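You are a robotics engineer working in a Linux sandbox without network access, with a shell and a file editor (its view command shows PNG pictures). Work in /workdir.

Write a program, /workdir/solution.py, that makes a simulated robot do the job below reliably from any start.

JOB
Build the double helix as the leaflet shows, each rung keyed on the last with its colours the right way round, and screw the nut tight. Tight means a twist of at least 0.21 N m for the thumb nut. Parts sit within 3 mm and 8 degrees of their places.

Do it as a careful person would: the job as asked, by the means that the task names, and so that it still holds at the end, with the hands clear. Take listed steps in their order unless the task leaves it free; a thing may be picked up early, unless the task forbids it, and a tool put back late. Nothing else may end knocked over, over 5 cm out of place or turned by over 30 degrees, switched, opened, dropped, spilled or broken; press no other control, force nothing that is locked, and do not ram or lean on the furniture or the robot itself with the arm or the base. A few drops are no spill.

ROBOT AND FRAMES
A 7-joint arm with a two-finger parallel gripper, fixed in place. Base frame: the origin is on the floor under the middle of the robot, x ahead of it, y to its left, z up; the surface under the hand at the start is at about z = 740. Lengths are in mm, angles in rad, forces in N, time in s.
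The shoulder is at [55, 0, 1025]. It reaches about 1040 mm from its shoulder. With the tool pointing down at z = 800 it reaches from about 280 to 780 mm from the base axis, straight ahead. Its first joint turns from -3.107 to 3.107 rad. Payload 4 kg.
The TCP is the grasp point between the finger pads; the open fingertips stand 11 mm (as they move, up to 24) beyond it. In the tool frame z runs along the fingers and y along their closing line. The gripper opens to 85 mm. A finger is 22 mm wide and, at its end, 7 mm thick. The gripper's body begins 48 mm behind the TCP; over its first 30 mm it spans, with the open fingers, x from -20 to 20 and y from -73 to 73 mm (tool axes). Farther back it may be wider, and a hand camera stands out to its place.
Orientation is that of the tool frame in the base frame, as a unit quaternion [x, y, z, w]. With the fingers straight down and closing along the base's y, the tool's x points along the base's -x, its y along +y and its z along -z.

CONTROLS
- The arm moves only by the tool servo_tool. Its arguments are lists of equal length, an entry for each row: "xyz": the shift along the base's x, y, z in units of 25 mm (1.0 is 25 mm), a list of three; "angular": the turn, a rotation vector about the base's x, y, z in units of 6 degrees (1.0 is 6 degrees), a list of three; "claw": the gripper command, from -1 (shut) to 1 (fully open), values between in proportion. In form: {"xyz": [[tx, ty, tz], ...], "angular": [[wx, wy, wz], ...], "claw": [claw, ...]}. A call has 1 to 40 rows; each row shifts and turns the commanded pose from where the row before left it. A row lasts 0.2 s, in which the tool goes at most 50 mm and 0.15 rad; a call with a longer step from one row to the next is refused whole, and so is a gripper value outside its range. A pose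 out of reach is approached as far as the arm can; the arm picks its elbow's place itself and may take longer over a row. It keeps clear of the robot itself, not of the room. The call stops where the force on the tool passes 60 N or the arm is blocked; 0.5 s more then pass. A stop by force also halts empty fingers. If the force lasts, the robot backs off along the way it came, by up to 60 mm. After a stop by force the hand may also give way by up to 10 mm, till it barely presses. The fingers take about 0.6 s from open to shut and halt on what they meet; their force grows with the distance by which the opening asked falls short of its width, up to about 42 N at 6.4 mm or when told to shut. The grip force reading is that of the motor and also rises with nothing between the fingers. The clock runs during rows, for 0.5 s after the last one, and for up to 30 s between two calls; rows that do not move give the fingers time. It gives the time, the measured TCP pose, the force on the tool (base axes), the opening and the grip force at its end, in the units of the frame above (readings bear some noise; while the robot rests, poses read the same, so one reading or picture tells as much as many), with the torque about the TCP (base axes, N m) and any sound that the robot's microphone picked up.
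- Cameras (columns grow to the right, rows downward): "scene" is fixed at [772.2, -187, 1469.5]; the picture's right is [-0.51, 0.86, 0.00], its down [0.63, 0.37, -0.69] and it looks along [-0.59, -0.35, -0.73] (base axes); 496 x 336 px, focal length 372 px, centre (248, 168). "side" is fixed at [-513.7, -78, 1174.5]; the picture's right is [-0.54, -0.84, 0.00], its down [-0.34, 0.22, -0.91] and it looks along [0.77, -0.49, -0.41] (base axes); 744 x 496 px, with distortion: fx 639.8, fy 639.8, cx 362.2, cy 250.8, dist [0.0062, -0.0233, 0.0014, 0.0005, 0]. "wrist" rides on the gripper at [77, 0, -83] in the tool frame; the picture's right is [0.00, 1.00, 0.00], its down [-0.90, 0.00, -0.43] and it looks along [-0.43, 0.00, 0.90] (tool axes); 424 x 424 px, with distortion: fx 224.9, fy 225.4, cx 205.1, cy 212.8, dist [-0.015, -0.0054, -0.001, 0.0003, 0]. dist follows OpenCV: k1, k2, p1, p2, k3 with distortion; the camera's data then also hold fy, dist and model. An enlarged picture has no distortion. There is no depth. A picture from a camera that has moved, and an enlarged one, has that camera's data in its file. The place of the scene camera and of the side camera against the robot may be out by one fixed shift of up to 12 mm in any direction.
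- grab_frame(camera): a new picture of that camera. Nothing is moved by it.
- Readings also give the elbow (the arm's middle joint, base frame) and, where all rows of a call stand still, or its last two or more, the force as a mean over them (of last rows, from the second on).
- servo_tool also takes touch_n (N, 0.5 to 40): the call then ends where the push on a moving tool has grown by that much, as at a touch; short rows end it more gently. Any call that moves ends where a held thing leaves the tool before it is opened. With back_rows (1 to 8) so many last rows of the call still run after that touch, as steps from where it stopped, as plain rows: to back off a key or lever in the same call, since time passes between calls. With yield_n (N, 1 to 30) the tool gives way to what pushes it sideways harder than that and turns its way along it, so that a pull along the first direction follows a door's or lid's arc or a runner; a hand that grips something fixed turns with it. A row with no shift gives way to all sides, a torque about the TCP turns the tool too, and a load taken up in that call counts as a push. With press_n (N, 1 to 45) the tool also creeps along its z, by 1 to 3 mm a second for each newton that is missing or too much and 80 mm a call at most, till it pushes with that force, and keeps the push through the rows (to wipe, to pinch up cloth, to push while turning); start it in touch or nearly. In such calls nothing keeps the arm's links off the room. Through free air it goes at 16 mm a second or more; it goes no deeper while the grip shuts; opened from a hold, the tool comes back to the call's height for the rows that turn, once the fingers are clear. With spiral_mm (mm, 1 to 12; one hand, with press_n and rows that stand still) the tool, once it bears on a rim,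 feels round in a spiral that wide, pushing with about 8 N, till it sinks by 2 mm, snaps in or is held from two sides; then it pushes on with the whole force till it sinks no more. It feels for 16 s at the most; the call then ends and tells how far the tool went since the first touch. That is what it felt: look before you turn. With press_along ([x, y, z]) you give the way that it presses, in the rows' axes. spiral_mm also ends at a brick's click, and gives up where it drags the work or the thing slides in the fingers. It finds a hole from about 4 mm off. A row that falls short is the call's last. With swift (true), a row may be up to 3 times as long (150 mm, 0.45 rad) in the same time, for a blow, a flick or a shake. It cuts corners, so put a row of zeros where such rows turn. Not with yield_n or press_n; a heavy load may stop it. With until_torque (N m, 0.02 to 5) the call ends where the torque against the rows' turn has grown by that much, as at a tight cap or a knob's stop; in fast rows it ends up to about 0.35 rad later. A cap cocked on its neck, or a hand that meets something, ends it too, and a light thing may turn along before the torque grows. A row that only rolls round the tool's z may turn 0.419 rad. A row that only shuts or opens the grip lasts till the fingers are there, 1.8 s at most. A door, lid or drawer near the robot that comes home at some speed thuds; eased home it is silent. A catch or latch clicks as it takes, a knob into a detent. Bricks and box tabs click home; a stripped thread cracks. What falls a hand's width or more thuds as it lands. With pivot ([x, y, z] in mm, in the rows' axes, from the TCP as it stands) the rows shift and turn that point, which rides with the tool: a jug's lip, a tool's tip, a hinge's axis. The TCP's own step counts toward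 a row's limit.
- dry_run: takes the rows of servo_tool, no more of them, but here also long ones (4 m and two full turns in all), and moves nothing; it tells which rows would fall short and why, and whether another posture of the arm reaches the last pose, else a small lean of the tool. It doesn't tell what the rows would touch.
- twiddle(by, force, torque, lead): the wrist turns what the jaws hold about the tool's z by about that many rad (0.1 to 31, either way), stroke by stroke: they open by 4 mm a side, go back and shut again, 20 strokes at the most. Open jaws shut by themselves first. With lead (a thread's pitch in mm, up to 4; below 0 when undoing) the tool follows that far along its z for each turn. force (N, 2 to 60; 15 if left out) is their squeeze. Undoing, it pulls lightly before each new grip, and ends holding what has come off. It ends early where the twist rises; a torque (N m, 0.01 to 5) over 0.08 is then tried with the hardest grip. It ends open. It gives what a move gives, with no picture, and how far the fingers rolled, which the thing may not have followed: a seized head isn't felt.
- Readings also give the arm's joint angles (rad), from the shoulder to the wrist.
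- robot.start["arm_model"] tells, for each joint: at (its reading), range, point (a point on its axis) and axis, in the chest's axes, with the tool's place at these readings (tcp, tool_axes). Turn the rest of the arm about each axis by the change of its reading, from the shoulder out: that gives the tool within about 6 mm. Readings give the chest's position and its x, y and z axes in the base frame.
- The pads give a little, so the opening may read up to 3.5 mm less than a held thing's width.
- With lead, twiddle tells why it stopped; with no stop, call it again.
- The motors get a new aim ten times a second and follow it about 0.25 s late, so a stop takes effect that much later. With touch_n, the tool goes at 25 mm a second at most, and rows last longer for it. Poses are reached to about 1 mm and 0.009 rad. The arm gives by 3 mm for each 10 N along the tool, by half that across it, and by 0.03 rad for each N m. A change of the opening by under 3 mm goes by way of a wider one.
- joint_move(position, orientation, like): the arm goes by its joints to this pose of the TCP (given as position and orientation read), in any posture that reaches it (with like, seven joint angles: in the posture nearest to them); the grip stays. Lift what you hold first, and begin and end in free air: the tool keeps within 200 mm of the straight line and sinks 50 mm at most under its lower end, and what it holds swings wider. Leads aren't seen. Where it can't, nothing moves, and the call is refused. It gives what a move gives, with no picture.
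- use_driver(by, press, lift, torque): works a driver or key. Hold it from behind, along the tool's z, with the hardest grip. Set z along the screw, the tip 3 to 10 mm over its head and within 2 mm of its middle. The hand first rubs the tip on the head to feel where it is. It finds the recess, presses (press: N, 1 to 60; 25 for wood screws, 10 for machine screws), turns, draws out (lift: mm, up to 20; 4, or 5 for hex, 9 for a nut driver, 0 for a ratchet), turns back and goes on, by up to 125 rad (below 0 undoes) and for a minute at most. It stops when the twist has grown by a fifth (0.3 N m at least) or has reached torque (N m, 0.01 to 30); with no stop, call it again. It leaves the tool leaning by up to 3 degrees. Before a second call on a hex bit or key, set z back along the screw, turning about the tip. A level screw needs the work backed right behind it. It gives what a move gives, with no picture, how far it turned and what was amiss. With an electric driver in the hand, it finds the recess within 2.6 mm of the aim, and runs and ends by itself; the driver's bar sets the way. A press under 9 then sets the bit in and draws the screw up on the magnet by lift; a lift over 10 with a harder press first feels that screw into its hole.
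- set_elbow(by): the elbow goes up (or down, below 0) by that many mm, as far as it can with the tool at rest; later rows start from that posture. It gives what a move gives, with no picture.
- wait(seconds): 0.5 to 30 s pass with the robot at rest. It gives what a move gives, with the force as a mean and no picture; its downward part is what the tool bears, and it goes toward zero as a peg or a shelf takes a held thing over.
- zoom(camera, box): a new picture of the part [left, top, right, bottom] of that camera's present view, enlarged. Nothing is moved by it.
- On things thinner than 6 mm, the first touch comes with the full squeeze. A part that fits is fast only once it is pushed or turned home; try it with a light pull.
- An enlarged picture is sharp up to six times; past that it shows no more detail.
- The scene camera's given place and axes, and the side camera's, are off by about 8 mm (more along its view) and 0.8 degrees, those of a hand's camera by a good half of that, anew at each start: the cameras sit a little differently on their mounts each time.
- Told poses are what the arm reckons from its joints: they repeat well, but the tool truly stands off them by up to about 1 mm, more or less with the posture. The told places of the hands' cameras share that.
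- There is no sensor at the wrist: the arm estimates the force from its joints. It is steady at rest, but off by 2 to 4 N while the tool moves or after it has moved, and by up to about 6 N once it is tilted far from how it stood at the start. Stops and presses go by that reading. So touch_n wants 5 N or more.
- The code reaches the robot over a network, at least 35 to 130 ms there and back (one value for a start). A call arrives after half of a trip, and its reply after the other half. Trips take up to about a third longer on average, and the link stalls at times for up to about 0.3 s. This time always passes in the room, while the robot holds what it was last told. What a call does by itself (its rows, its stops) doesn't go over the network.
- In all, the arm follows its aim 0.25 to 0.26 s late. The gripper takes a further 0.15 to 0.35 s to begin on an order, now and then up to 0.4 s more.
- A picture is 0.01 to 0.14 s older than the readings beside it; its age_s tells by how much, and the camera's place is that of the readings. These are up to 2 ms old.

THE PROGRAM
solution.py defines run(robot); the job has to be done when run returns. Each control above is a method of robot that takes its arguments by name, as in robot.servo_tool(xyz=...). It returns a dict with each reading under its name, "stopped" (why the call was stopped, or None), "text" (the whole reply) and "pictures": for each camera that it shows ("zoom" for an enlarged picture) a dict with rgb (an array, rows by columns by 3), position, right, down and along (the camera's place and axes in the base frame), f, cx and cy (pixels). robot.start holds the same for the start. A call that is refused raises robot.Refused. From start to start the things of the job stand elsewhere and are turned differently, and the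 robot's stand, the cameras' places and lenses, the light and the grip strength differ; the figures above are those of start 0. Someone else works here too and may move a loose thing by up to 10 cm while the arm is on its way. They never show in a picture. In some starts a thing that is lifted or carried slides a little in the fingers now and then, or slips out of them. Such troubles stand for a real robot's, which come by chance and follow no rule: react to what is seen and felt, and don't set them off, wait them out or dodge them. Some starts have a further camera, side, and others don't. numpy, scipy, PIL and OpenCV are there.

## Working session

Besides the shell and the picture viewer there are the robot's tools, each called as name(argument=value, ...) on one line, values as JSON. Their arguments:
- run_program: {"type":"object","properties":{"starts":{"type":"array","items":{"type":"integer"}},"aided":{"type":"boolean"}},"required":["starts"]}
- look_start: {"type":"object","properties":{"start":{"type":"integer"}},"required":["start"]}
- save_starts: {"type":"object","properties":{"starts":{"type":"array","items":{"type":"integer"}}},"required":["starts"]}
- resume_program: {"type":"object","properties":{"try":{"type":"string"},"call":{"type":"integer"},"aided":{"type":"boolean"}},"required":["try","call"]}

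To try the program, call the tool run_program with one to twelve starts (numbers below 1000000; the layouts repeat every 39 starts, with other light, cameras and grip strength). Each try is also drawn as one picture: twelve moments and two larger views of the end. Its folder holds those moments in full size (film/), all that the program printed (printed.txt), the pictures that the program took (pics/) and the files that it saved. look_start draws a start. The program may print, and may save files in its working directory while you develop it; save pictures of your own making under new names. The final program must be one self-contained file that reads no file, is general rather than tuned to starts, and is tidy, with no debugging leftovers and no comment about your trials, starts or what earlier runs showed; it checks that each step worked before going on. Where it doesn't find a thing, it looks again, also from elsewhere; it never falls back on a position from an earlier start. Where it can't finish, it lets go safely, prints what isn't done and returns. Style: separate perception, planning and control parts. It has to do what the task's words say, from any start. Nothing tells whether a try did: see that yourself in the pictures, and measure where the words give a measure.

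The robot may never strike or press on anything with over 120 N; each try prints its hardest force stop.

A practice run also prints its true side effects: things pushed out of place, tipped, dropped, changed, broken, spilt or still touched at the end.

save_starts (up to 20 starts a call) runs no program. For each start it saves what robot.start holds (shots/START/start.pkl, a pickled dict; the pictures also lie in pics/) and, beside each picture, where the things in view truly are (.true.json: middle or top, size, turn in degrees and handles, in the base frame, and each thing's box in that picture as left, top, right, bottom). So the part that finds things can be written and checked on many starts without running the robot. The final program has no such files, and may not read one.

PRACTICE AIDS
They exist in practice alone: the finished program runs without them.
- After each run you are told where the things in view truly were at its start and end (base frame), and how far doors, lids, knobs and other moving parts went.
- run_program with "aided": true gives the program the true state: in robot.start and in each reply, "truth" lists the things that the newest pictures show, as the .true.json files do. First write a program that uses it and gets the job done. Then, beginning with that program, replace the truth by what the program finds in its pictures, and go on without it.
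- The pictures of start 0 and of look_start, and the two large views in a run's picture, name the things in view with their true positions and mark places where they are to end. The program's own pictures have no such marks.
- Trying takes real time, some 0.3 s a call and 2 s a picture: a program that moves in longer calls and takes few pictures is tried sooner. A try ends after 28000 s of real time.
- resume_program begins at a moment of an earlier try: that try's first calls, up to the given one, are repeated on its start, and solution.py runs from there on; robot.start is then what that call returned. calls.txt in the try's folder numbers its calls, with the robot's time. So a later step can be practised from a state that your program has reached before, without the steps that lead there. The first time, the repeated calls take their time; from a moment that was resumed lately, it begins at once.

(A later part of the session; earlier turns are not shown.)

```bash
cd /workdir && cat src/g_plan.py
```

```text
# --------------------------------------------------------------------------
# Planning: grips, reach, clearance and routes
# --------------------------------------------------------------------------

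LEAN = np.radians(20)       # keeps the hand's body off the rod down to the lowest seat
STEEP = np.radians(46)      # a hand that leans more does not travel or turn
MOST_LEAN = np.radians(65)  # of the hand over the table
RUNG_OPENING = 30.0
NUT_OPENING = 48.0
LETTING_GO = 7.0            # how far the fingers open where they are close to the table
HOVER = 55.0                # height over a grip from which the hand looks and sets out
FOREARM_STATIONS, FOREARM_RADII = (45, 90, 135, 180), (58, 62, 66, 70)   # spheres, from the wrist on


def tool_axes(yaw, lean=0.0):
    """Fingers down and the camera toward `yaw`; the hand's body leans that way by `lean`."""
    return turn(UP * yaw) @ turn((0, lean, 0)) @ DOWNWARD


def rung_grip(lean=LEAN):
    """The tool's pose on a rung's +x arm, between the hub and the purple ball."""
    axes = tool_axes(0, lean)
    tips = np.array([28 - 9 * lean, 0, 2.5 + 11 * abs(np.sin(lean))])
    return Pose(tips - fingertip(ARM_WIDTH) * axes[:, 2], axes)


def nut_grip(yaw, lean=0.0):
    """The tool's pose on the nut, with the pads' middle line through the middle of the knob."""
    axes = tool_axes(yaw, lean)
    beyond = (9.0 - 11 * abs(np.sin(lean))) / np.cos(lean)
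    return Pose(UP * 12 - (fingertip(NUT_WIDTH) - beyond) * axes[:, 2], axes)


class Reach:
    """What the arm can do with its elbow up."""

    def __init__(self, start):
        model = start["arm_model"]
        chest = Pose(start["chest position"], np.array(start["chest axes"]).T)
        joints = chest(model["point"])
        self.shoulder = np.array([*joints[0, :2], joints[1, 2]])
        self.upper, self.fore, self.hand = (
            np.linalg.norm(a - b) for a, b in ((joints[3], joints[1]), (joints[5], joints[3]),
                                               (chest(model["tcp"]), joints[5])))
        self.longest, self.facing = self.upper + self.fore, chest.yaw

    def wrist(self, pose):
        return pose.p - self.hand * pose.R[:, 2] - self.shoulder

    def forearm(self, pose):
        """The direction from the elbow to the wrist."""
        wrist = self.wrist(pose)
        span = np.linalg.norm(wrist)
        corner = np.arccos(np.clip((span ** 2 + self.fore ** 2 - self.upper ** 2) / (2 * span * self.fore), -1, 1))
        pitch = np.arcsin(wrist[2] / span) - corner
        return heading(bearing(wrist)) * np.cos(pitch) + UP * np.sin(pitch)

    def forearm_centres(self, pose):
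        return self.shoulder + self.wrist(pose) - np.outer(FOREARM_STATIONS, self.forearm(pose))

    def posture(self, pose):
        """Shoulder to wrist distance, the wrist's bend (all of it, and the part along the arm) and its roll."""
        wrist, forearm = self.wrist(pose), self.forearm(pose)
        axis, across = np.cross(forearm, pose.R[:, 2]), np.cross(UP, heading(bearing(wrist)))
        roll = np.arctan2(axis @ pose.R[:, 0], -axis @ pose.R[:, 1])
        return np.linalg.norm(wrist), np.arccos(forearm @ pose.R[:, 2]), axis @ across, roll

    def easy_joints(self, pose):
        """Joint angles like those with which the arm holds that pose with its elbow up."""
        return [wrap(bearing(self.wrist(pose)) - self.facing), 0.3, 0.0, 1.5, 0.0, 1.2, self.posture(pose)[3]]

    def strain(self, pose):
        """Zero in comfort, rising toward the joints' ends, infinite beyond them."""
        span, bend, forward, roll = self.posture(pose)
        margins = np.array([(self.longest - 7 - span) / 40, (span - 275) / 50, (1.95 - bend) / 0.15,
                            (forward - 0.1) / 0.25])
        if margins.min() < 0 or (pose.tilt > STEEP and abs(roll - self.posture(self.easing(pose)[-1])[3]) > np.pi):
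            return np.inf
        return float((np.maximum(1 - margins, 0) ** 2).sum() + 0.7 * max(abs(roll) - 2.9, 0) / 0.25)

    def within(self, pose):
        """The pose, moved toward or away from the shoulder until the arm has some room left."""
        wrist = self.wrist(pose)
        radius = np.hypot(wrist[0], wrist[1])
        near, far = (np.sqrt(max(span ** 2 - wrist[2] ** 2, 200.0 ** 2)) for span in (285, self.longest - 14))

        def at(r):
            return pose.shifted(heading(bearing(wrist)) * (r - radius))

        def overbent(r):
            return self.posture(at(r))[1] - 1.88

        best = np.clip(radius, near, far)
        return at(brentq(overbent, near, best, xtol=0.5) if overbent(near) < 0 < overbent(best) else best)

    def easing(self, pose):
        """Poses that lead from a steeply leaning hand to a nearly upright one, a little higher."""
        spin = (pose.tilt - LEAN) * unit(np.cross(UP, pose.R[:, 2]))
        return [self.within(Pose(pose.p + 60 * s * UP, turn(s * spin) @ pose.R)) for s in np.linspace(0.2, 1, 5)]

    def swing(self, a, roll, b):
        """The turn about the vertical from a to b that keeps the last joint (now at `roll`) in its range."""
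        here, there = bearing(self.wrist(a)), bearing(self.wrist(b))
        target = self.posture(b)[3]
        return (wrap(there - here) + target + wrap(b.yaw - there - target)
                - roll - wrap(a.yaw - here - roll))


def hand_body(opening, load=None):
    """Spheres that enclose the hand and its load, in the tool frame."""
    half, tip = opening / 2, fingertip(opening)
    spheres = [(0, 0, z, 42) for z in (-115, -150, -190, -230)] + [(0, 0, -300, 55)]
    spheres += [(-38, 0, -92, 20), (-38, 0, -112, 20), (79, 0, -93, 24), (52, 0, -115, 14)]
    for s in (-1, 1):
        spheres += [(x, s * (half + 4), z, 7) for x in (-5, 5) for z in (tip - 6, tip - 16, tip - 26)]
        spheres += [(x, s * (half + y), tip - z, 11) for x in (-8, 8) for y, z in ((8, 37), (21, 47), (29, 62))]
        spheres += [(0, s * (43 + 0.25 * half), -62, 22), (0, s * 20, -72, 28), (58, s * 25, -150, 28)]
    if load is not None:
        spheres += [(*load((x, 0, 12)), 16) for x in (-50, -25, 0, 25, 50)]
    return Cluster(spheres)


def rung_body():
    spheres = [(*(11 * heading(i * np.pi / 6) + UP * z), 3) for i in range(12) for z in (3, 14)]
    for end in (Pose(), HALF_TURN):
        spheres += [(*end((x, 0, 10.5)), 7.5) for x in (6, 20, 30, 40, 50)]
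        spheres += [(*end(PURPLE_BALL), 6), (*end((46, 21.5, 22)), 3.5), (*end(8.5 * heading(TWIST) + UP * 16), 5)]
    return Cluster(spheres)


def nut_body():
    rings = ((8.5, 3), (13, 8), (13, 16))
    spheres = [(*(r * heading(i * np.pi / 6) + UP * z), 3) for i in range(12) for r, z in rings]
    return Cluster(spheres + [(0, 0, 9.5, 9.5)])


RUNG_BODY, NUT_BODY, LEAFLET_BODY = rung_body(), nut_body(), leaflet_body(5)
RUNG_BOX = Block.box((-58, -22, 0), (58, 22, 25))
STAND_BODY = (Drum(70, 0, 16.3), Drum(15, 0, 35), Drum(5, 0, ROD_TOP + NUT_HEIGHT))


class Thing:
    """A loose part: the nut, or a rung, whose kind is the colour of its +x arm.

    A part counts as fallen unless it lies upright and flat on the table.
    """

    def __init__(self, kind, pose, fallen=False):
        self.kind, self.pose, self.fallen = kind, pose, fallen
        if kind == "nut":
            self.name, self.ends, self.model = "nut", ["nut"], FALLEN_NUT if fallen else NUT
            self.body, self.bounds, self.spine, self.opening = NUT_BODY, NUT_BODY, [(0, 0, 10)], NUT_OPENING
        else:
            self.name, self.ends = f"{kind} and {PARTNER[kind]} rung", [kind, PARTNER[kind]]
            self.model, self.body, self.bounds = FALLEN_RUNG if fallen else RUNG, RUNG_BODY, RUNG_BOX
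            self.spine, self.opening = [(x, 0, 10) for x in range(-44, 45, 22)], RUNG_OPENING

    @property
    def middle(self):
        return self.pose(UP * 10)

    def by_arm(self, kind):
        """The part's pose with x along the arm of that colour."""
        return self.pose if kind == self.kind else self.pose @ HALF_TURN

    def width(self, load):
        """What the fingers open by when the part lies in them like that."""
        return NUT_WIDTH if self.kind == "nut" else ARM_WIDTH if abs(load.R[1, 1]) > 0.7 else ARM_HEIGHT


def grown(hull, points):
    """The convex hull, on the table, of a hull and further points."""
    return ConvexHull([p[:2] for p in points] + ([] if hull is None else list(hull.points[hull.vertices])))


def outside(hull, points):
    """How far points lie outside a hull."""
    return (points[:, :2] @ hull.equations[:, :2].T + hull.equations[:, 2]).max(1)


class Scene:
    """What is known of the table."""

    def __init__(self):
        self.table = TABLE_Z
        self.stand = None
        self.levels = 0
        self.leaflet = None
        self.things = []
        self.spread = None
        self.ground = None
        self.tried = []             # how fallen parts have lain in the fingers since the last rung went on

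    def missing(self):
        """Whether a part that is still needed has not been seen."""
        kinds = [t.kind for t in self.things]
        return "nut" not in kinds or any(
            sum(k in pair for k in kinds) < sum(c in pair for c in STRAND[self.levels:]) for pair in PARTNER.items())

    def correct(self, place, things):
        """Let what was found at a closer look take the place of what was thought to be there."""
        self.things = things + [old for old in self.things if np.linalg.norm((old.middle - place)[:2]) > 10 and all(
            np.linalg.norm(old.middle - new.middle) > 15 for new in things)]

    def mark_ground(self, robot_at):
        """The job's things outline the part of the table that is theirs; with the robot, the room to move in."""
        rim = [self.stand(70 * heading(angle)) for angle in range(6)]
        self.spread = grown(self.spread, [t.pose.p for t in self.things] + rim)
        board = [] if self.leaflet is None else list(self.leaflet(leaflet_point([-210, 210], 150)))
        self.ground = grown(self.spread, [robot_at] + board)

    def obstacles(self, without=(), exact=False):
        """(solid, pose) of the things on the table: their true shapes, or else generous bounds."""
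        solids = [(t.body if exact else t.bounds, t.pose) for t in self.things if t not in without]
        if self.leaflet is not None:
            solids.append((LEAFLET_BODY, self.leaflet))
        if self.stand is not None and "stand" not in without:
            solids += [(drum, self.stand) for drum in STAND_BODY]
            if exact:
                solids += [(RUNG_BODY, self.stand @ seat(level)) for level in range(self.levels)]
            elif self.levels:
                solids.append((Drum(59, 0, seat(self.levels).p[2] + 9), self.stand))
        return solids

    def clearance(self, reach, poses, opening, load=None, without=(), exact=False):
        """The least gap between the hand and forearm, at each of the poses, and the table with the things on it."""
        body = hand_body(opening, load)
        points = np.vstack([np.vstack([pose(body.centres), reach.forearm_centres(pose)]) for pose in poses])
        radii = np.tile(np.r_[body.radii, FOREARM_RADII], len(poses))
        heights = points[:, 2] - radii - self.table
        gaps = np.full(len(points), 200.0) if "table" in without else heights
        for solid, place in self.obstacles(without, exact):
            gaps = np.minimum(gaps, solid.distance(place.inv()(points)) - radii)
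        if self.ground is not None:
            gaps = np.where(heights < 270, np.minimum(gaps, 150 - outside(self.ground, points) - radii), gaps)
        return gaps.reshape(len(poses), -1).min(1)


def pose_cost(scene, reach, poses, opening, without=(), exact=False):
    """How awkward it is to hold these poses: infinite if one is out of reach or touches something."""
    strain = max(reach.strain(pose) for pose in poses)
    if not np.isfinite(strain):
        return np.inf
    gap = scene.clearance(reach, poses, opening, without=(*without, "table"), exact=exact).min()
    return strain + 2 * max(1 - gap / 25, 0) ** 2 if gap > 4 else np.inf


def route(scene, reach, start, roll, goal, opening, load=None, without=()):
    """Legs of poses to the goal: up, round the shoulder as low as is clear, and down. None if there is no way."""
    first, last = (reach.easing(end) if end.tilt > STEEP and not start.near(goal, 40, 0.35) else []
                   for end in (start, goal))
    a, b = ([start] + first)[-1], ([goal] + last)[-1]
    swing = reach.swing(a, roll + wrap(reach.posture(a)[3] - reach.posture(start)[3]), b)
    polar = [(np.linalg.norm(v[:2]), bearing(v)) for v in (a.p - reach.shoulder, b.p - reach.shoulder)]
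    arc = wrap(polar[1][1] - polar[0][1])
    level_a, level_b = turn(-UP * a.yaw) @ a.R, turn(-UP * b.yaw) @ b.R
    lean = rotvec(level_b @ level_a.T)
    count = int(max(np.linalg.norm(b.p - a.p) / 20, abs(swing) / 0.1, np.linalg.norm(lean) / 0.1)) + 2

    def across(s, floor, inward):
        radius = polar[0][0] + s * (polar[1][0] - polar[0][0]) - inward * np.sin(np.pi * s)
        p = reach.shoulder + radius * heading(polar[0][1] + s * arc)
        climb = min(1.4 * s, 1) if b.p[2] > a.p[2] else max(1.4 * s - 0.4, 0)
        p[2] = max(floor, a.p[2] + climb * (b.p[2] - a.p[2]))
        return reach.within(Pose(p, turn(UP * (a.yaw + s * swing)) @ turn(s * lean) @ level_a))

    def column(pose, floor):
        rise = floor - pose.p[2]
        heights = np.linspace(0, rise, int(rise / 20) + 2)[1:] if rise > 0 else []
        return [reach.within(pose.raised(dz)) for dz in heights]

    ends = scene.clearance(reach, [start, goal], opening, load, without)
    lowest, best = min(a.p[2], b.p[2]), (-10, None)
    for floor in np.arange(lowest, max(lowest, scene.table + 350) + 1, 30):
        for inward in (0, 70, 140, -70):
            legs = [first + column(a, floor), [across(s, floor, inward) for s in np.linspace(0, 1, count)[1:]],
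                    column(b, floor)[-2::-1] + last[::-1] + [goal]]
            poses = [pose for leg in legs for pose in leg]
            away = np.array([[sum(np.multiply(pose.gap(end), (1, 100))) for end in (start, goal)] for pose in poses])
            wanted = np.minimum((ends - 6 + 0.1 * away).min(1), 22)
            spare = (scene.clearance(reach, poses, opening, load, without) - wanted).min()
            if spare >= 0:
                return legs
            best = max(best, (spare, legs), key=lambda way: way[0])
    return best[1]


def stretches(scene, legs, opening, load):
    """A route as (watch, poses) pairs. Where a stand that was moved could be met, they are short and to be watched."""
    poses = [pose for leg in legs for pose in leg + leg[-1:]]
    runs, body = [(False, [])], hand_body(opening, load)
    for pose in poses:
        watch, run = runs[-1]
        exposed = scene.stand is not None and (
            Drum(115, 0, ROD_TOP - 10).distance((scene.stand.inv() @ pose)(body.centres)) < body.radii).any()
        if exposed and (not watch or np.linalg.norm(pose.p - run[0].p) > 100):
< truncated lines 297-326 >
...ds for lean in (LEAN, 0, -LEAN) for k, roll in enumerate((Pose(), HALF_TURN))]


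def short_of(thing, grip, distance):
    """A pose on the hand's way to a grip: from above, or along the fingers for a fallen part."""
    return grip.shifted(distance * (-grip.R[:, 2] if thing.fallen else UP))


def way_off(reach, thing, release):
    """The poses by which the hand leaves a part. A finger under it is drawn out level, or it would roll it back."""
    _, closing, pointing = release.R[2]
    poses = [release @ Pose(22 * np.array([0, np.clip(pointing / closing, -0.7, 0.7), -1]))] if abs(closing) > 0.4 else []
    return poses + [reach.within(short_of(thing, (poses or [release])[0], HOVER))]


def awkward_cost(scene, reach, thing, grip, opening):
    """The cost of a grip that may even brush other things."""
    poses = [short_of(thing, grip, d) for d in (0, 12, 30)] + [reach.within(short_of(thing, grip, HOVER))]
    gap = scene.clearance(reach, poses, opening, without=(thing, "table"), exact=True).min()
    return np.inf if gap < -3 else max(reach.strain(pose) for pose in poses) + max(1 - gap / 6, 0) + max(-gap, 0)


def holds_from_any_side(thing):
    """(tool's pose on the part, the angle by which the closing fingers roll the part about its x axis)."""
    if thing.kind == "nut":
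        return [(Pose(UP * 12, tool_axes(flat, lean)) @ Pose(UP * (5 - fingertip(NUT_WIDTH))), 0)
                for flat in np.radians(np.arange(15, 180, 30)) for lean in np.radians(np.arange(0, 360, 15))]
    holds = [(rolled(roll) @ rung_grip(lean), 0) for roll in (0, np.pi) for lean in (LEAN, 0)] + [(rung_grip(-LEAN), 0)]
    return holds + [(rolled(side * np.pi / 2) @ rung_grip(lean).shifted((2, 0, 3)), side * askew)
                    for side, lean in ((-1, 0), (1, 0), (1, LEAN), (1, 0.7)) for askew in (0, 0.1, 0.2, 0.3)]


def awkward_ways(thing, table, tried=()):
    """Ways to take a fallen or hemmed-in part that keep the hand off the table, if only just.

    The cheapest lets the part be set down the most upright; a hold costs more each time that it has been tried.
    """
    ways = []
    for kind, (hold, askew), roll, shallow in itertools.product(
            thing.ends, holds_from_any_side(thing), (Pose(), HALF_TURN), (0, 2.5, 5)):
        hold = hold @ roll @ Pose(-UP * shallow)
        grip, load = thing.by_arm(kind) @ rolled(askew) @ hold, hold.inv()
        if grip.slant < np.pi - MOST_LEAN:
            continue
        rest, repeats = set_down(thing, load), sum(load.near(old, 7, 0.15) for old in tried)
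        cost = 1.5 * DETOUR + 4 * unrest(rest.slant, rest(UP * 10)[2]) + repeats
        cost += 0.5 * grip.tilt + 4 * abs(askew) + 0.04 * shallow ** 2
        for tight, opening in enumerate(thing.width(load) + np.array([14, 6 + 10 * abs(askew)])):
            height = grip.p[2] - table - hand_body(opening).extent(-grip.R[2])
            if height > 0:
                ways.append(Way(cost + 0.5 * tight + max(1 - height / 6, 0), kind, grip, opening))
    return ways


def unrest(slant, height):
    """How badly a part ends up that is let go at that slant, its middle at that height: upright, on its side or back."""
    return np.min([rank + np.abs(slant - rest) for rank, rest in ((0, 0), (1, 1.52), (1.4, 2.73))], 0) + 0.06 * (height - 10)


def set_down(part, load, steepest=MOST_LEAN):
    """The pose over a spot in which to let a held part go: as upright and low as the hand and the table allow.

    From there it drops onto its underside, or at least onto the next side on the way to it.
    """
    leans, sides = (a.ravel() for a in np.meshgrid(np.arange(0, steepest, 0.05), np.radians(np.arange(0, 360, 15))))
    cone = np.c_[np.sin(leans) * np.cos(sides), np.sin(leans) * np.sin(sides), np.cos(leans)]
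    downs = np.vstack([-load.R[:, 2], cone])
    ups = -downs @ load.R
    depths = part.body.extent(-ups)
    drops = np.maximum(hand_body(part.width(load) + LETTING_GO).extent(downs) - downs @ load.p - depths, 0)
    slants = np.arccos(np.clip(ups[:, 2], -1, 1))
    barred = (drops > 5) | (depths + 10 * ups[:, 2] > 40) | (downs[:, 2] < np.cos(steepest))
    best = np.argmin(unrest(slants, depths + drops + 10 * ups[:, 2]) + 10 * barred)
    axes = turn(unit(np.cross(ups[best], UP)) * slants[best])
    axes = turn(-UP * bearing(axes[:, 0])) @ axes
    return Pose(UP * (depths[best] + drops[best]) - axes[:, 2] * (10, 10, 0), axes)


def next_grip(part, rest, colour):
    """The tool's pose over a spot for taking a part again that was let go there in the pose `rest`."""
    if rest.slant > 2:
        return min(awkward_ways(Thing(part.kind, rest, fallen=True), 0), key=lambda way: way.cost).grip
    return nut_grip(0) if part.kind == "nut" else part.pose.inv() @ part.by_arm(colour) @ RUNG_GRIP


def lined_up(reach, thing, way, tool):
    """Whether the tool, at that pose, can go straight on to take the part that way."""
    return reach.within(short_of(thing, way.grip, HOVER)).near(tool, 25, 0.3)


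def best_grip(scene, reach, thing, colour, tool=None):
    """The cheapest of the ways to take a part, best by its arm of that colour; its cost is infinite if none works.

    With the tool's pose given, the ways for which it is lined up are preferred.
    """

    def cheapest(ways, cost_of):
        best = Way(np.inf, None, None, None)
        if tool is not None:
            ways = [way._replace(cost=way.cost + 1.5 * (not lined_up(reach, thing, way, tool))) for way in ways]
        for way in sorted(ways, key=lambda way: way.cost):
            if way.cost < best.cost:
                cost = way.cost + cost_of(scene, reach, thing, way.grip, way.opening)
                best = way._replace(cost=cost) if cost < best.cost else best
        return best

    best = cheapest([] if thing.fallen else ways_to_take(reach, thing, colour), pick_cost)
    return best if best.grip is not None else cheapest(awkward_ways(thing, scene.table, scene.tried), awkward_cost)


def fit_for_rod(part, load):
    """Whether a part lies in the fingers well enough to be carried to its place on the rod."""
    tool = load.inv()
    if part.kind == "nut":
        return load.tilt < 0.05 and np.linalg.norm(load(UP * 12)[:2]) < 1.5 and load.p[2] < 32
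    x, _, z = tool(UP * 18) - RUNG_GRIP(UP * 18)
    return abs(x) < 5 and -3.5 < z < 6 and tool.tilt > LEAN - 0.06 and tool.gap(RUNG_GRIP)[1] < 0.2


def carry_cost(scene, reach, place):
    """How awkward it is to carry a rung by its +x arm between the rod's tip and that place."""
    low = place @ RUNG_GRIP
    high = low.raised(scene.stand.p[2] + ROD_TOP + 12 - place.p[2])
    return pose_cost(scene, reach, [low, low.raised(45), high], 24, ("stand",))


def thread_cost(scene, reach, level, colour):
    return carry_cost(scene, reach, scene.stand @ strand_end(level, colour))


def work_cost(scene, reach):
    """How awkward the worst of the remaining parts is to put on, with the stand where it is."""
    bare = copy.copy(scene)
    bare.things = []
    nut = nut_grip(bearing(scene.stand.p - reach.shoulder)).shifted(scene.stand(UP * (ROD_TOP + 12)))
    return max([reach.strain(nut)] + [min(thread_cost(bare, reach, level, colour) for colour in (own, PARTNER[own]))
                                      for level, own in enumerate(STRAND) if level >= scene.levels])


def stand_is_workable(scene, reach):
    return work_cost(scene, reach) < 1.5 and reach.posture(
        nut_grip(0).shifted(scene.stand(UP * (ROD_TOP + 12))))[0] < reach.longest - 12


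def stand_place(scene, reach):
    """The nearest place for the stand at which the hand can work on it, best with nothing in the way."""
    trial, options = copy.copy(scene), []
    inward = bearing(reach.shoulder - scene.stand.p)
    for distance in range(12, 121, 12):
        for side in np.radians(np.arange(0, 360, 30)):
            margin = scene.stand.shifted((distance - 6) * heading(inward + side))
            trial.stand = margin
            if outside(scene.spread, margin.p[None])[0] < -30 and stand_is_workable(trial, reach):
                place = scene.stand.shifted(distance * heading(inward + side))
                crowd = sum(np.linalg.norm((t.pose(t.spine) - place.p)[:, :2], axis=1).min() < 92 for t in scene.things)
                options.append((crowd + distance / 20 + 0.1 * abs(wrap(side)), place))
        if options and distance >= 36:
            break
    return min(options, key=lambda option: option[0], default=(0, None))[1]


def rod_grip(scene, reach, shift):
    """The tool's pose on the rod for sliding the stand by `shift`, or None.

    So that the stand does not tip, the grip is low, and best with the fingers closing along the way.
    """
    height = min(seat(scene.levels).p[2] + 30, ROD_TOP - 3)

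    def cost(grip):
        poses = [reach.within(grip @ Pose(-UP * 45)), grip, grip.shifted(shift)]
        tipping = height / 100 * abs(heading(grip.yaw) @ unit(shift))
        return tipping + pose_cost(scene, reach, poses, RUNG_OPENING, ("stand",))

    best = min((Pose(scene.stand(UP * height), tool_axes(yaw, 0.65)) @ Pose(-UP * 14)
                for yaw in np.radians(np.arange(0, 360, 15))), key=cost)
    return best if np.isfinite(cost(best)) else None


def choose_rung(scene, reach):
    """The rung for the next level and the arm to carry it by, or None.

    The rungs are shared out over all open levels, so that few have to be put down in between.
    A fallen one is left to the last, when there is the most room for setting it upright.
    """
    rungs = [t for t in scene.things if t.kind != "nut"]
    costs, ways = np.full((len(STRAND) - scene.levels, len(rungs)), 1e4), {}
    later = copy.copy(scene)
    for i, own in enumerate(STRAND[scene.levels:]):
        later.levels = scene.levels + i
        for colour in (own, PARTNER[own]):
            threading = thread_cost(later, reach, later.levels, colour)
            for j, rung in enumerate(rungs):
                if colour not in rung.ends or np.isinf(threading):
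                    continue
                if i == 0:
                    cost = 1.2 * (threading + best_grip(scene, reach, rung, colour).cost)
                elif rung.fallen:
                    cost = threading
                else:
                    cost = threading + min(pick_cost(later, reach, rung, rung.by_arm(colour) @ RUNG_GRIP), 1.5 * DETOUR)
                if cost < costs[i, j]:
                    costs[i, j], ways[i, j] = cost, (rung, colour)
    costs[0] -= 1e4 * (costs[0] < 1e4)
    chosen = dict(zip(*linear_sum_assignment(costs)))
    return ways.get((0, chosen.get(0)))


def lies_alone(scene, thing):
    centres = thing.pose(thing.body.centres)
    return all((solid.distance(at.inv()(centres)) - thing.body.radii).min() > 8
               for solid, at in scene.obstacles((thing,), exact=True))


def choose_tangled(scene, reach):
    """Of the parts that have fallen on or against something, the one that is easiest to take; or None."""
    costs = {thing: best_grip(scene, reach, thing, thing.kind).cost
             for thing in scene.things if thing.fallen and not lies_alone(scene, thing)}
    return min((thing for thing in costs if np.isfinite(costs[thing])), key=costs.get, default=None)


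def in_the_way(scene, reach):
    """A part that can be taken and another that it alone keeps the hand from, or None."""
    free = [t for t in scene.things if best_grip(scene, reach, t, t.kind).grip is not None]
    trial = copy.copy(scene)
    for blocker, thing in itertools.product(free, [t for t in scene.things if t not in free]):
        trial.things = [t for t in scene.things if t is not blocker]
        if best_grip(trial, reach, thing, thing.kind).grip is not None:
            return blocker, thing
    return None


def free_spot(scene, reach, thing, release, again, near, keep_off=()):
    """A bare place for a part, close to `near`, where it can be let go and taken again (tool poses over the place)."""
    ticks = np.arange(-500, 501, 20.0)
    places = np.array([(scene.stand.p[0] + x, scene.stand.p[1] + y, scene.table) for x in ticks for y in ticks])
    places = places[outside(scene.spread, places) < -10]
    radius = np.linalg.norm((places - reach.shoulder)[:, :2], axis=1)
    effort = np.linalg.norm(places - near, axis=1) / 300 + np.maximum(np.abs(radius - 520) - 70, 0) / 50
    solids = scene.obstacles((thing,)) + list(keep_off)
    options = []
    for yaw in np.arange(0, 2 * np.pi, np.pi / 6):
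        points = (places[:, None] + Pose.flat((0, 0, 0), yaw)(thing.spine)).reshape(-1, 3)
        room = np.min([solid.distance(at.inv()(points)) for solid, at in solids], 0).reshape(len(places), -1).min(1)
        options += [(e + max(60 - r, 0) / 20, Pose.flat(p, yaw)) for e, r, p in zip(effort, room, places) if r > 32]
    best = (np.inf, None)
    for cost, spot in sorted(options, key=lambda o: o[0]):
        if cost >= best[0]:
            break
        path = [spot @ release] + [reach.within((spot @ release).raised(k * HOVER)) for k in (1, 2, 3)]
        path += way_off(reach, thing, spot @ release) if thing.fallen else []
        cost += pose_cost(scene, reach, path, thing.opening, (thing,), exact=True)
        cost += pick_cost(scene, reach, thing, spot @ again) if cost < best[0] else 0
        best = min(best, (cost, spot), key=lambda o: o[0])
    return best[1]


def viewpoints(reach, table, middle, side):
    """Poses for looking over the table: four along an arc, from that side on, then others to fall back on."""
    places = [(0.55, 490, 500, 0), (0, 430, 500, 0.4), (0, 490, 500, 0), (-0.55, 490, 500, 0),
              (-0.3, 660, 420, 0), (0.3, 660, 420, 0), (0.8, 400, 420, 0), (0.25, 380, 420, 0),
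              (-0.25, 380, 420, 0), (-0.8, 400, 420, 0), (-1.15, 520, 480, 0), (1.15, 520, 480, 0)]
    return [overlook(reach, reach.shoulder * (1, 1, 0) + radius * heading(middle + side * angle) + UP * table, *how)
            for angle, radius, *how in places]


def overlook(reach, point, height, outward=0.0):
    """A pose with the camera at that height over a point of the table, looking down or by that angle outward."""
    axes = tool_axes(bearing(point - reach.shoulder), -0.35 - outward)
    return reach.within(Pose(point + UP * height - axes @ (77, 0, -83), axes))


def inspection_poses(scene, reach, place):
    """Poses that show a place of the table from all round."""
    spot = Pose.flat((*place[:2], scene.table), bearing(place - reach.shoulder))
    return [overlook(reach, spot((ahead, aside, 0)), 400)
            for ahead, aside in ((-60, 130), (-60, -130), (90, 0), (70, -190), (70, 190))]


def calibration_poses(reach, stand):
    """Poses over the rod that show the stand from all sides."""
    out = bearing(stand.p - reach.shoulder)
    return [reach.within(Pose(stand.p + heading(out + yaw) * (30 + 20 * lean) + UP * 290, tool_axes(out + yaw, lean)))
            for yaw, lean in ((2.4, 0.35), (1.2, 0), (0, -0.25), (-1.2, 0.1), (-2.4, 0.35))]
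```

```bash
cd /workdir && cat src/i_job.py
```

```text
# --------------------------------------------------------------------------
# Control: the steps of the job
# --------------------------------------------------------------------------

SNUG, TIGHT = 0.3, 0.38     # N m: the nut is run down to the first twist and checked with the second
ALOFT = 370.0               # the height over the table from which nothing is in the arm's way
MOST_STEPS = 200
MOST_SETBACKS = 12          # in a row, without another part going on


class Setback(Exception):
    """A step did not work out; the message tells what was seen or felt."""


class Builder:
    """Does the job step by step. Each step is checked; after a setback it frees the hand and looks anew."""

    def __init__(self, robot):
        self.mishaps = (Setback, robot.Refused, ValueError, cv2.error)
        self.hand = Hand(robot)
        self.eyes = Eyes(robot, self.hand)
        self.reach = Reach(robot.start)
        self.scene = Scene()
        self.look = Lookout(self.eyes, self.scene)
        self.middle = self.first_glance()
        self.views, self.inspected = [], []  # the last survey's pictures, and its closer looks: (place, things)
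        self.doubtful = []                  # places where a part could not be taken
        self.held = self.load = None        # the part in the fingers and its pose in the tool frame
        self.threaded = None                # the kind of a part that may be on the rod, but is not yet proven
        self.stale = True                   # whether the table has to be looked over again
        self.tight = False

    # ---- moving about

    def way_to(self, goal):
        hand, load = self.hand, self.load if self.held is not None and self.held.kind != "nut" else None
        legs = route(self.scene, self.reach, hand.aim, hand.roll, goal, hand.opening, load)
        return legs and stretches(self.scene, legs, hand.opening, load)

    def travel(self, goal):
        """Go to a pose by a clear route. An arm that has wound itself up is set right high over the table."""
        hand = self.hand
        for attempt in range(3):
            if hand.wound_up and attempt:
                self.go_aloft()
            if hand.wound_up and hand.pose.p[2] > self.scene.table + ALOFT:
                hand.change_posture(self.reach.easy_joints(hand.pose))
                trace("unwound", hand)
            runs = self.way_to(goal)
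            if runs is None:
                raise Setback("there is no clear way for the hand")
            arrived = self.pass_along(runs)
            hand.settle()
            trace("travel", arrived, hand, self.reach.posture(goal))
            self.check_grip()
            if arrived:
                return
        raise Setback("the hand did not get where it was sent")

    def pass_along(self, runs):
        """Follow a route with an eye on the stand; back out if it has been moved or the hand meets something."""
        hand, passed = self.hand, [self.hand.pose]
        for watch, poses in runs:
            if watch and self.look.stand_has_moved():
                self.go_aloft()
                raise Setback("the stand has been moved")
            passed += poses
            if not hand.follow(poses):
                if not hand.pushed:
                    return False
                here = np.argmin([pose.gap(hand.pose)[0] for pose in passed])
                hand.follow(passed[:here][::-1][:4], 20)
                self.go_aloft()
                raise Setback("the hand met something on its way")
        return True

    def go_aloft(self):
        self.rise(max(self.scene.table + ALOFT + 20 - self.hand.aim.p[2], 0))

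    def rise(self, by):
        self.hand.go(self.reach.within(self.hand.aim.raised(by)))

    # ---- finding things

    def first_glance(self):
        """The bearing of the work from the shoulder, as the fixed camera shows it."""
        view, ahead = self.eyes.frame("scene"), self.hand.pose.p
        found = [(pose, q) for _, pose, q in find_rungs(view, TABLE_Z, ahead, 850)]
        places = [pose.p for pose, q in found + find_stand(view, TABLE_Z, ahead, 850) if q > 0.6] or [ahead]
        facing = bearing(ahead - self.reach.shoulder)
        sides = [wrap(bearing(p - self.reach.shoulder) - facing) for p in places]
        return facing + float(np.mean(np.percentile(sides, (10, 90))))

    def survey(self):
        """Look over the table, from more and more places until nothing is missing."""
        scene, look, hand = self.scene, self.look, self.hand
        side = 1 if wrap(bearing(hand.pose.p - self.reach.shoulder) - self.middle) > 0 else -1
        doubtful = self.doubtful + [t.middle for t in scene.things if t.fallen]
        self.views, self.inspected, stands, nut = [], [], [], None
        for pose in viewpoints(self.reach, scene.table, self.middle, side):
            self.travel(pose)
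            if hand.opening < 80:
                hand.open_to(85)
            view = self.eyes.frame()
            self.views.append(view)
            stands += look.stands(view, view.pose.p, 400)
            nut = nut or look.nut(view, view.pose.p, 400)
            stand, q = max(stands, key=lambda f: f[1], default=(None, 0))
            if q >= SURE and (scene.stand is None or np.linalg.norm(stand.p - scene.stand.p) > 12):
                scene.stand = Pose.flat((*stand.p[:2], scene.table), stand.yaw)
            if len(self.views) >= 4 and scene.stand is not None:
                if len(self.views) == 4 or scene.leaflet is None:
                    look.leaflet([*self.views[1:], self.eyes.frame("scene")])
                scene.things = [nut] if nut else []
                unsure = look.take_stock(self.views)
                if self.eyes.calibrated:
                    self.clear_up(doubtful, unsure + [scene.stand.p])
                if not scene.missing():
                    break
        if scene.stand is None:
            raise Setback("the stand is not to be seen")
        scene.mark_ground(self.reach.shoulder)
        look.begin_watch()
        self.stale, self.doubtful = False, []

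    def clear_up(self, doubtful, unsure):
        """Inspect the places where something went amiss and, while a part is missing, those where it may lie."""
        scene = self.scene
        for place, things in self.inspected:
            scene.correct(place, things)
        for k, place in enumerate(doubtful + unsure):
            settled = [p for p, _ in self.inspected] + [t.middle for _, things in self.inspected for t in things]
            if (k < len(doubtful) or scene.missing()) and all(np.linalg.norm((p - place)[:2]) > 25 for p in settled):
                self.inspected.append((place, self.inspect(place)))

    def inspect(self, place):
        """Look at a place from all round and note what lies there, whichever way up."""
        scene, views = self.scene, []
        for pose in inspection_poses(scene, self.reach, place):
            self.travel(pose)
            views.append(self.eyes.close_up((*place[:2], scene.table + 15), 110, self.look.screens()))
            if len(views) >= 3:
                things = self.look.from_all_round(views, place)
                scene.correct(place, things)
                if not scene.missing():
                    break
        return things

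    def calibrate(self):
        """Find the wrist camera's true place from views of the stand from all sides."""
        sightings = []
        for pose in calibration_poses(self.reach, self.scene.stand):
            self.travel(pose)
            sightings += filter(None, [self.look.stand()])
        if len(sightings) < 4:
            raise Setback("the stand was not seen from all sides")
        mount, stand, misses = calibrate(sightings, self.scene.stand)
        if max(misses) > 0.7 and len(sightings) > 4:
            del sightings[int(np.argmax(misses))]
            mount, stand, misses = calibrate(sightings, self.scene.stand)
        trace("mount", mount, stand, misses)
        if max(misses) > 0.7:
            raise Setback("the views of the stand do not agree")
        self.eyes.mount, self.eyes.calibrated = mount, True
        self.scene.stand, self.scene.table = stand, stand.p[2]
        for view in self.views:
            view.mount = mount
        self.look.leaflet(self.views[1:])
        self.look.take_stock(self.views)
        self.look.begin_watch()

    # ---- taking and putting down

    def lost_hold(self):
        return self.held is not None and self.hand.opening < self.held.width(self.load) - 6

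    def check_grip(self):
        if self.lost_hold():
            raise Setback(f"the fingers have closed: the {self.held.name} is out of them")

    def measure_load(self):
        self.check_grip()
        load = self.look.held(self.held, self.load)
        if load is None:
            raise Setback(f"the {self.held.name} is not seen in the fingers")
        self.load = load

    def grasp(self, part, grip):
        """Come down on a part that has just been measured, and shut the fingers on it."""
        hand = self.hand
        hand.steer(short_of(part, grip, 28), 20)
        hand.steer(short_of(part, grip, 24))
        if not hand.feel(grip, 6, 10):
            hand.go(short_of(part, hand.aim, 40))
            raise Setback(f"the fingers met something over the {part.name}")
        hand.shut()
        trace("shut", hand)
        load = hand.pose.inv() @ part.pose
        if abs(hand.opening - part.width(load)) > 3.5:
            raise Setback(f"the fingers did not close on the {part.name}")
        self.held, self.load = part, load

    def take(self, thing, colour):
        """Pick a part up from the table; a rung, if it can be, by its arm of that colour."""
        scene, reach, hand = self.scene, self.reach, self.hand
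        self.doubtful, way = [thing.middle], best_grip(scene, reach, thing, colour)
        for _ in range(3):
            if way.grip is None:
                raise Setback(f"there is no way for the hand to take the {thing.name}")
            hand.open_to(way.opening)
            self.travel(reach.within(short_of(thing, way.grip, HOVER)))
            self.look.neighbours(thing.pose.p)
            if not self.look.measure(thing):
                raise Setback(f"the {thing.name} is not as it was seen")
            way = best_grip(scene, reach, thing, colour, hand.pose)
            if way.grip is not None and lined_up(reach, thing, way, hand.pose):
                break
        else:
            raise Setback(f"no way of taking the {thing.name} holds at a closer look")
        if abs(hand.opening - way.opening) > 3:
            hand.open_to(way.opening)
        self.grasp(Thing(way.kind, thing.by_arm(way.kind), thing.fallen), way.grip)
        scene.things, self.doubtful = [t for t in scene.things if t is not thing], []
        if thing.fallen:
            scene.tried.append(self.load)
        hand.go(short_of(thing, way.grip, HOVER if thing.fallen else 30), 10)
        self.measure_load()

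    def put_down(self, colour=None, keep_off=()):
        """Lay the held part on a bare place of the table where it can be taken for the rod, by that arm."""
        hand, part = self.hand, self.held
        for lean in np.multiply(MOST_LEAN, (1, 0.7, 0.4)):
            rest = set_down(part, self.load, lean)
            release, again = rest @ self.load.inv(), next_grip(part, rest, colour or part.kind)
            spot = free_spot(self.scene, self.reach, part, release, again, hand.pose.p, keep_off)
            over = spot and self.reach.within(spot.raised(HOVER) @ release)
            if over and self.way_to(over):
                break
        else:
            raise Setback(f"there is no room to lay the {part.name} down")
        self.travel(over)
        self.load = self.look.held(part, self.load) or self.load
        rest = set_down(part, self.load, lean)
        goal, upright = spot @ rest @ self.load.inv(), rest.slant < 0.1
        hand.steer(goal.raised(35), 25)
        hand.feel(goal.raised(-1.5 * upright), 4, 7)
        self.check_grip()
        trace("put", hand, np.degrees(rest.slant), (spot @ rest).inv() @ hand.pose @ self.load)
        flat = upright and (hand.pose @ self.load).p[2] < self.scene.table + 3
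        laid = Thing(part.kind, spot if flat else hand.pose @ self.load, fallen=not flat)
        hand.open_to(part.opening if upright else part.width(self.load) + LETTING_GO)
        self.scene.things.append(laid)
        self.held, self.stale = None, self.stale or not flat
        for pose in way_off(self.reach, laid, hand.aim):
            hand.go(pose, 6 if laid.fallen else 25)

    def free_hand(self):
        """After a setback: take a part that is still held off the rod and lay it down, and come clear."""
        hand = self.hand
        if self.lost_hold():
            self.held = None
        on_rod = self.held is not None and self.threaded and self.height() < ROD_TOP + 10
        if on_rod and not hand.feel(hand.aim.raised(ROD_TOP + 25 - self.height()), 5, 20):
            self.check_grip()
            self.held = None
        if self.held is not None:
            if self.threaded:
                self.rise(max(ROD_TOP + 60 - self.height(), 0))
            self.threaded = None
            self.put_down()
        elif hand.claw == -1:
            hand.open_to(max(hand.opening + 10, 24))
            self.rise(45)

    # ---- the stand

    def measure_stand(self):
        """Measure the stand from above, with an empty hand."""
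        self.hand.open_to(RUNG_OPENING)
        self.travel(calibration_poses(self.reach, self.scene.stand)[2])
        if self.look.stand() is None:
            raise Setback("the stand is not where it was")

    def shift_stand(self):
        """Slide the stand by its rod to where the hand can work on it, first clearing its way."""
        scene, hand = self.scene, self.hand
        self.measure_stand()
        goal = stand_place(scene, self.reach)
        trace("shift stand", scene.stand, goal)
        if goal is None:
            raise Setback("there is no place for the stand where the hand can work on it")
        shift = goal.p - scene.stand.p
        way = [(Drum(80, 0, 60), scene.stand.shifted(s * shift)) for s in (0.5, 1)]
        for thing in scene.things:
            if any(solid.distance(at.inv()(thing.pose(thing.spine))).min() < 12 for solid, at in way):
                self.take(thing, thing.kind)
                self.put_down(keep_off=way)
                return
        grip = rod_grip(scene, self.reach, shift)
        if grip is None:
            raise Setback("there is no way for the hand to take the stand")
        self.travel(self.reach.within(grip @ Pose(-UP * 45)))
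        hand.steer(grip @ Pose(-UP * 30))
        if not hand.feel(grip, 5, 8):
            raise Setback("the fingers met something at the rod")
        hand.shut()
        trace("rod", hand)
        if abs(hand.opening - 8) > 3.5:
            raise Setback("the fingers did not close on the rod")
        hand.go(grip.shifted(shift), 3)
        trace("rod there", hand)
        hand.open_to(RUNG_OPENING)
        scene.stand = scene.stand.shifted((hand.pose.p - grip.p) * (1, 1, 0))
        hand.go(hand.aim @ Pose(-UP * 45))
        self.measure_stand()

    # ---- onto the rod

    def height(self):
        """How high the held part is on the stand."""
        return (self.hand.pose @ self.load).p[2] - self.scene.stand.p[2]

    def over_tip(self, place):
        """Bring the held part just over the rod's tip. `place(z)` is its pose at that height of the stand."""
        hand, scene = self.hand, self.scene
        for _ in range(3):
            before = scene.stand
            self.travel(self.reach.within(place(ROD_TOP + LOOK) @ self.load.inv()))
            self.measure_load()
            if self.look.stand([(self.held.model, hand.pose @ self.load)]) is None:
                raise Setback("the stand is not where it was")
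            if scene.stand.gap(before)[0] < 10:
                break
            if not stand_is_workable(scene, self.reach):
                raise Setback("the stand has moved out of the hand's reach")
        self.threaded = self.held.kind
        for heights in ((22, 12), (7, 3)):
            if not fit_for_rod(self.held, self.load):
                raise Setback(f"the {self.held.name} has slid in the fingers")
            for height in heights:
                hand.steer(place(ROD_TOP + height) @ self.load.inv())
            if height > 3:
                self.measure_load()
        trace("over tip", hand, place(ROD_TOP + 3).inv() @ hand.pose @ self.load)

    def thread(self, place, depth, force):
        """Set the held part on the rod, its underside at least `depth` below the tip."""
        for _ in range(3):
            self.over_tip(place)
            self.hand.feel(place(ROD_TOP - depth - 4) @ self.load.inv(), 3, force)
            self.measure_load()
            trace("threaded", self.hand, self.height())
            if self.height() < ROD_TOP - depth:
                return
            self.hand.go(self.hand.aim.raised(25), 10)
        raise Setback(f"the {self.held.name} does not go onto the rod")

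    # ---- the rungs

    def lower_rung(self, place):
        """Carry the rung down the rod until its slot is over the keys below."""
        hand, bottom = self.hand, seat(self.scene.levels).p[2]
        ease = np.zeros(3)
        for _ in range(5):
            through = hand.feel(place(bottom + 8).shifted(ease) @ self.load.inv(), 5, 14)
            trace("slide", hand, self.height())
            self.measure_load()
            if through:
                break
            ease += np.clip(0.15 * np.array(hand.reply["force"]), -0.6, 0.6) * (1, 1, 0)
            hand.go(place(self.height() + 2).shifted(ease) @ self.load.inv(), 3)
        else:
            raise Setback("the rung sticks on the rod")
        for yaw in (0, 0.05, -0.05, 0.11, -0.11):
            turned = Pose.flat((0, 0, 0), yaw) @ self.load.inv()
            hand.go(place(bottom + 6) @ turned, 3)
            hand.feel(place(bottom - 2) @ turned, 2, 7)
            self.measure_load()
            trace("seat", hand, self.height() - bottom)
            if self.height() < bottom + 1.5:
                return
        raise Setback("the rung does not go down over the keys")

    def make_room(self):
        """Move a part away that keeps the hand from the next rung. One that is missing may be on the rod."""
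        pair, colour = in_the_way(self.scene, self.reach), STRAND[self.scene.levels]
        if pair is None:
            self.threaded = colour if self.scene.missing() else None
            raise Setback(f"no {colour} and {PARTNER[colour]} rung is within reach")
        blocker, thing = pair
        self.take(blocker, blocker.kind)
        self.put_down(keep_off=[(Drum(120, 0, 60), Pose(thing.middle))])

    def add_rung(self):
        """Put the next rung on, or first lay it down so that it can be held by the right arm."""
        scene, level = self.scene, self.scene.levels
        choice = choose_rung(scene, self.reach)
        if choice is None:
            self.make_room()
            return
        rung, colour = choice
        trace("level", level, colour, rung.pose)
        self.take(rung, colour)
        if self.held.kind != colour or not fit_for_rod(self.held, self.load):
            self.put_down(colour)
            return

        def place(z):
            return scene.stand @ Pose.flat(UP * z, strand_end(level, colour).yaw)

        self.thread(place, 8, 10)
        self.lower_rung(place)
        self.leave_rung()

    def leave_rung(self):
        """Let go on the rod. The fingers open only a little, since one of them is close to the rung's peg."""
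        self.hand.open_to(ARM_WIDTH + 5)
        self.held = None
        self.hand.go(self.hand.aim.raised(45), 12)

    def find_on_rod(self):
        """The rung of the next level if it is on the rod; looked for from the end it was held by, then the other."""
        scene, hand = self.scene, self.hand
        for colour in (self.threaded, PARTNER[self.threaded]):
            over = (strand_end(scene.levels, colour) @ RUNG_GRIP).raised(45)
            if (scene.stand @ over).gap(hand.pose)[0] > 12:
                if np.isinf(thread_cost(scene, self.reach, scene.levels, colour)):
                    continue
                self.measure_stand()
                self.travel(scene.stand @ over)
            rung = self.look.on_rod(scene.stand @ strand_end(scene.levels, colour))
            if rung is not None:
                return rung
        self.threaded = None
        raise Setback("no rung is seen in its place on the rod")

    def check_rung(self):
        """Count the rung that went onto the rod if it sits in its place; else set it straight or take it off."""
        scene, hand = self.scene, self.hand
        for tolerance in (0.024, 0.036, 0.08):
            rung = self.find_on_rod()
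            ends = [Thing(kind, rung.by_arm(kind)) for kind in rung.ends]
            part = min(ends, key=lambda end: carry_cost(scene, self.reach, end.pose))
            home = scene.stand @ strand_end(scene.levels, part.kind)
            seated = self.threaded in rung.ends and part.pose.near(home, 2, 0.25)
            if seated and abs(wrap(part.pose.yaw - home.yaw)) < tolerance:
                scene.levels, scene.tried, self.threaded = scene.levels + 1, [], None
                hand.go(hand.aim.shifted(30 * heading(hand.aim.yaw)))
                return
            hand.open_to(24)
            self.travel((part.pose @ RUNG_GRIP).raised(45))
            self.grasp(part, part.pose @ RUNG_GRIP)
            if not seated:
                break
            self.threaded = part.kind
            self.measure_load()
            hand.go(Pose.flat((hand.pose @ self.load).p, home.yaw) @ self.load.inv(), 3)
            self.leave_rung()
        raise Setback("the rung does not sit in its place")

    # ---- the nut

    def add_nut(self):
        """Set the nut on the rod's tip and start it on the thread."""
        scene, hand = self.scene, self.hand
        nut = next((t for t in scene.things if t.kind == "nut"), None)
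        if nut is None:
            self.threaded = "nut"
            raise Setback("the nut is not to be seen on the table")
        self.take(nut, "nut")
        if not fit_for_rod(self.held, self.load):
            self.put_down()
            return
        yaw = bearing(scene.stand.p - self.reach.shoulder) - self.load.inv().yaw
        self.thread(lambda z: Pose.flat(scene.stand.p + UP * z, yaw), 4.5, 6)
        hand.twiddle(2 * np.pi, SNUG)
        self.held = None

    def screw_nut(self):
        """Run the nut down and tighten it, setting the fingers true to it before each call."""
        scene, hand = self.scene, self.hand
        upright = nut_grip(bearing(scene.stand.p - self.reach.shoulder))
        if hand.pose.gap(Pose(scene.stand(UP * (ROD_TOP + 16)), hand.pose.R))[0] > 12:
            hand.open_to(NUT_OPENING)
            self.travel(self.reach.within(upright.shifted(scene.stand(UP * (ROD_TOP + 25)))))
        last, firm = np.inf, False
        for _ in range(12):
            nut = self.look.nut_on_rod()
            if nut is None:
                self.threaded = None
                raise Setback("the nut is not seen on the rod")
            height = nut.p[2] - scene.stand.p[2]
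            seated = height < NUT_SEAT + 0.8
            trace("nut", height, hand)
            if firm and height > last - 0.3 and not seated:
                hand.twiddle(-np.pi / 2, SNUG)
            axes = tool_axes(hand.pose.yaw)
            hand.steer(Pose(nut.p + upright.p, axes), 5)
            check = firm and seated
            firm, last = hand.twiddle(0.5 if check else 12, TIGHT if check else SNUG), height
            if check and firm:
                self.tight = True
                self.rise(90)
                return
        raise Setback("the nut does not come tight")

    # ---- the whole

    def step(self):
        """Do what is due next."""
        scene = self.scene
        if self.held is not None or self.hand.claw == -1:
            self.free_hand()
        elif self.threaded == "nut":
            self.screw_nut()
        elif self.threaded:
            self.check_rung()
        elif self.stale:
            self.survey()
        elif not self.eyes.calibrated:
            self.calibrate()
        elif (tangled := choose_tangled(scene, self.reach)) is not None:
            self.take(tangled, tangled.kind)
            self.put_down()
        elif not stand_is_workable(scene, self.reach):
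            self.shift_stand()
        elif scene.levels < len(STRAND):
            self.add_rung()
        else:
            self.add_nut()

    def build(self):
        setbacks = 0
        for _ in range(MOST_STEPS):
            levels = self.scene.levels
            try:
                self.step()
            except self.mishaps as setback:
                print(f"Setback: {setback}.")
                self.stale, setbacks = True, setbacks + 1
            if self.scene.levels > levels:
                setbacks = 0
            if self.tight or setbacks > MOST_SETBACKS:
                break

    def stop(self):
        """Let go safely and come clear."""
        try:
            self.free_hand()
        except self.mishaps:
            if self.held is not None:
                self.hand.feel(self.hand.aim.raised(self.scene.table + 27 - self.hand.aim.p[2]), 5, 7)
            self.hand.open_to(self.hand.opening + 12)
        self.rise(80)


def run(robot):
    builder = Builder(robot)
    builder.build()
    if builder.tight:
        print("Done: all rungs sit in their places and the nut is tight.")
    else:
        builder.stop()
        print(f"Not done: {len(STRAND) - builder.scene.levels} rungs are not in place and the nut is not tight.")
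```

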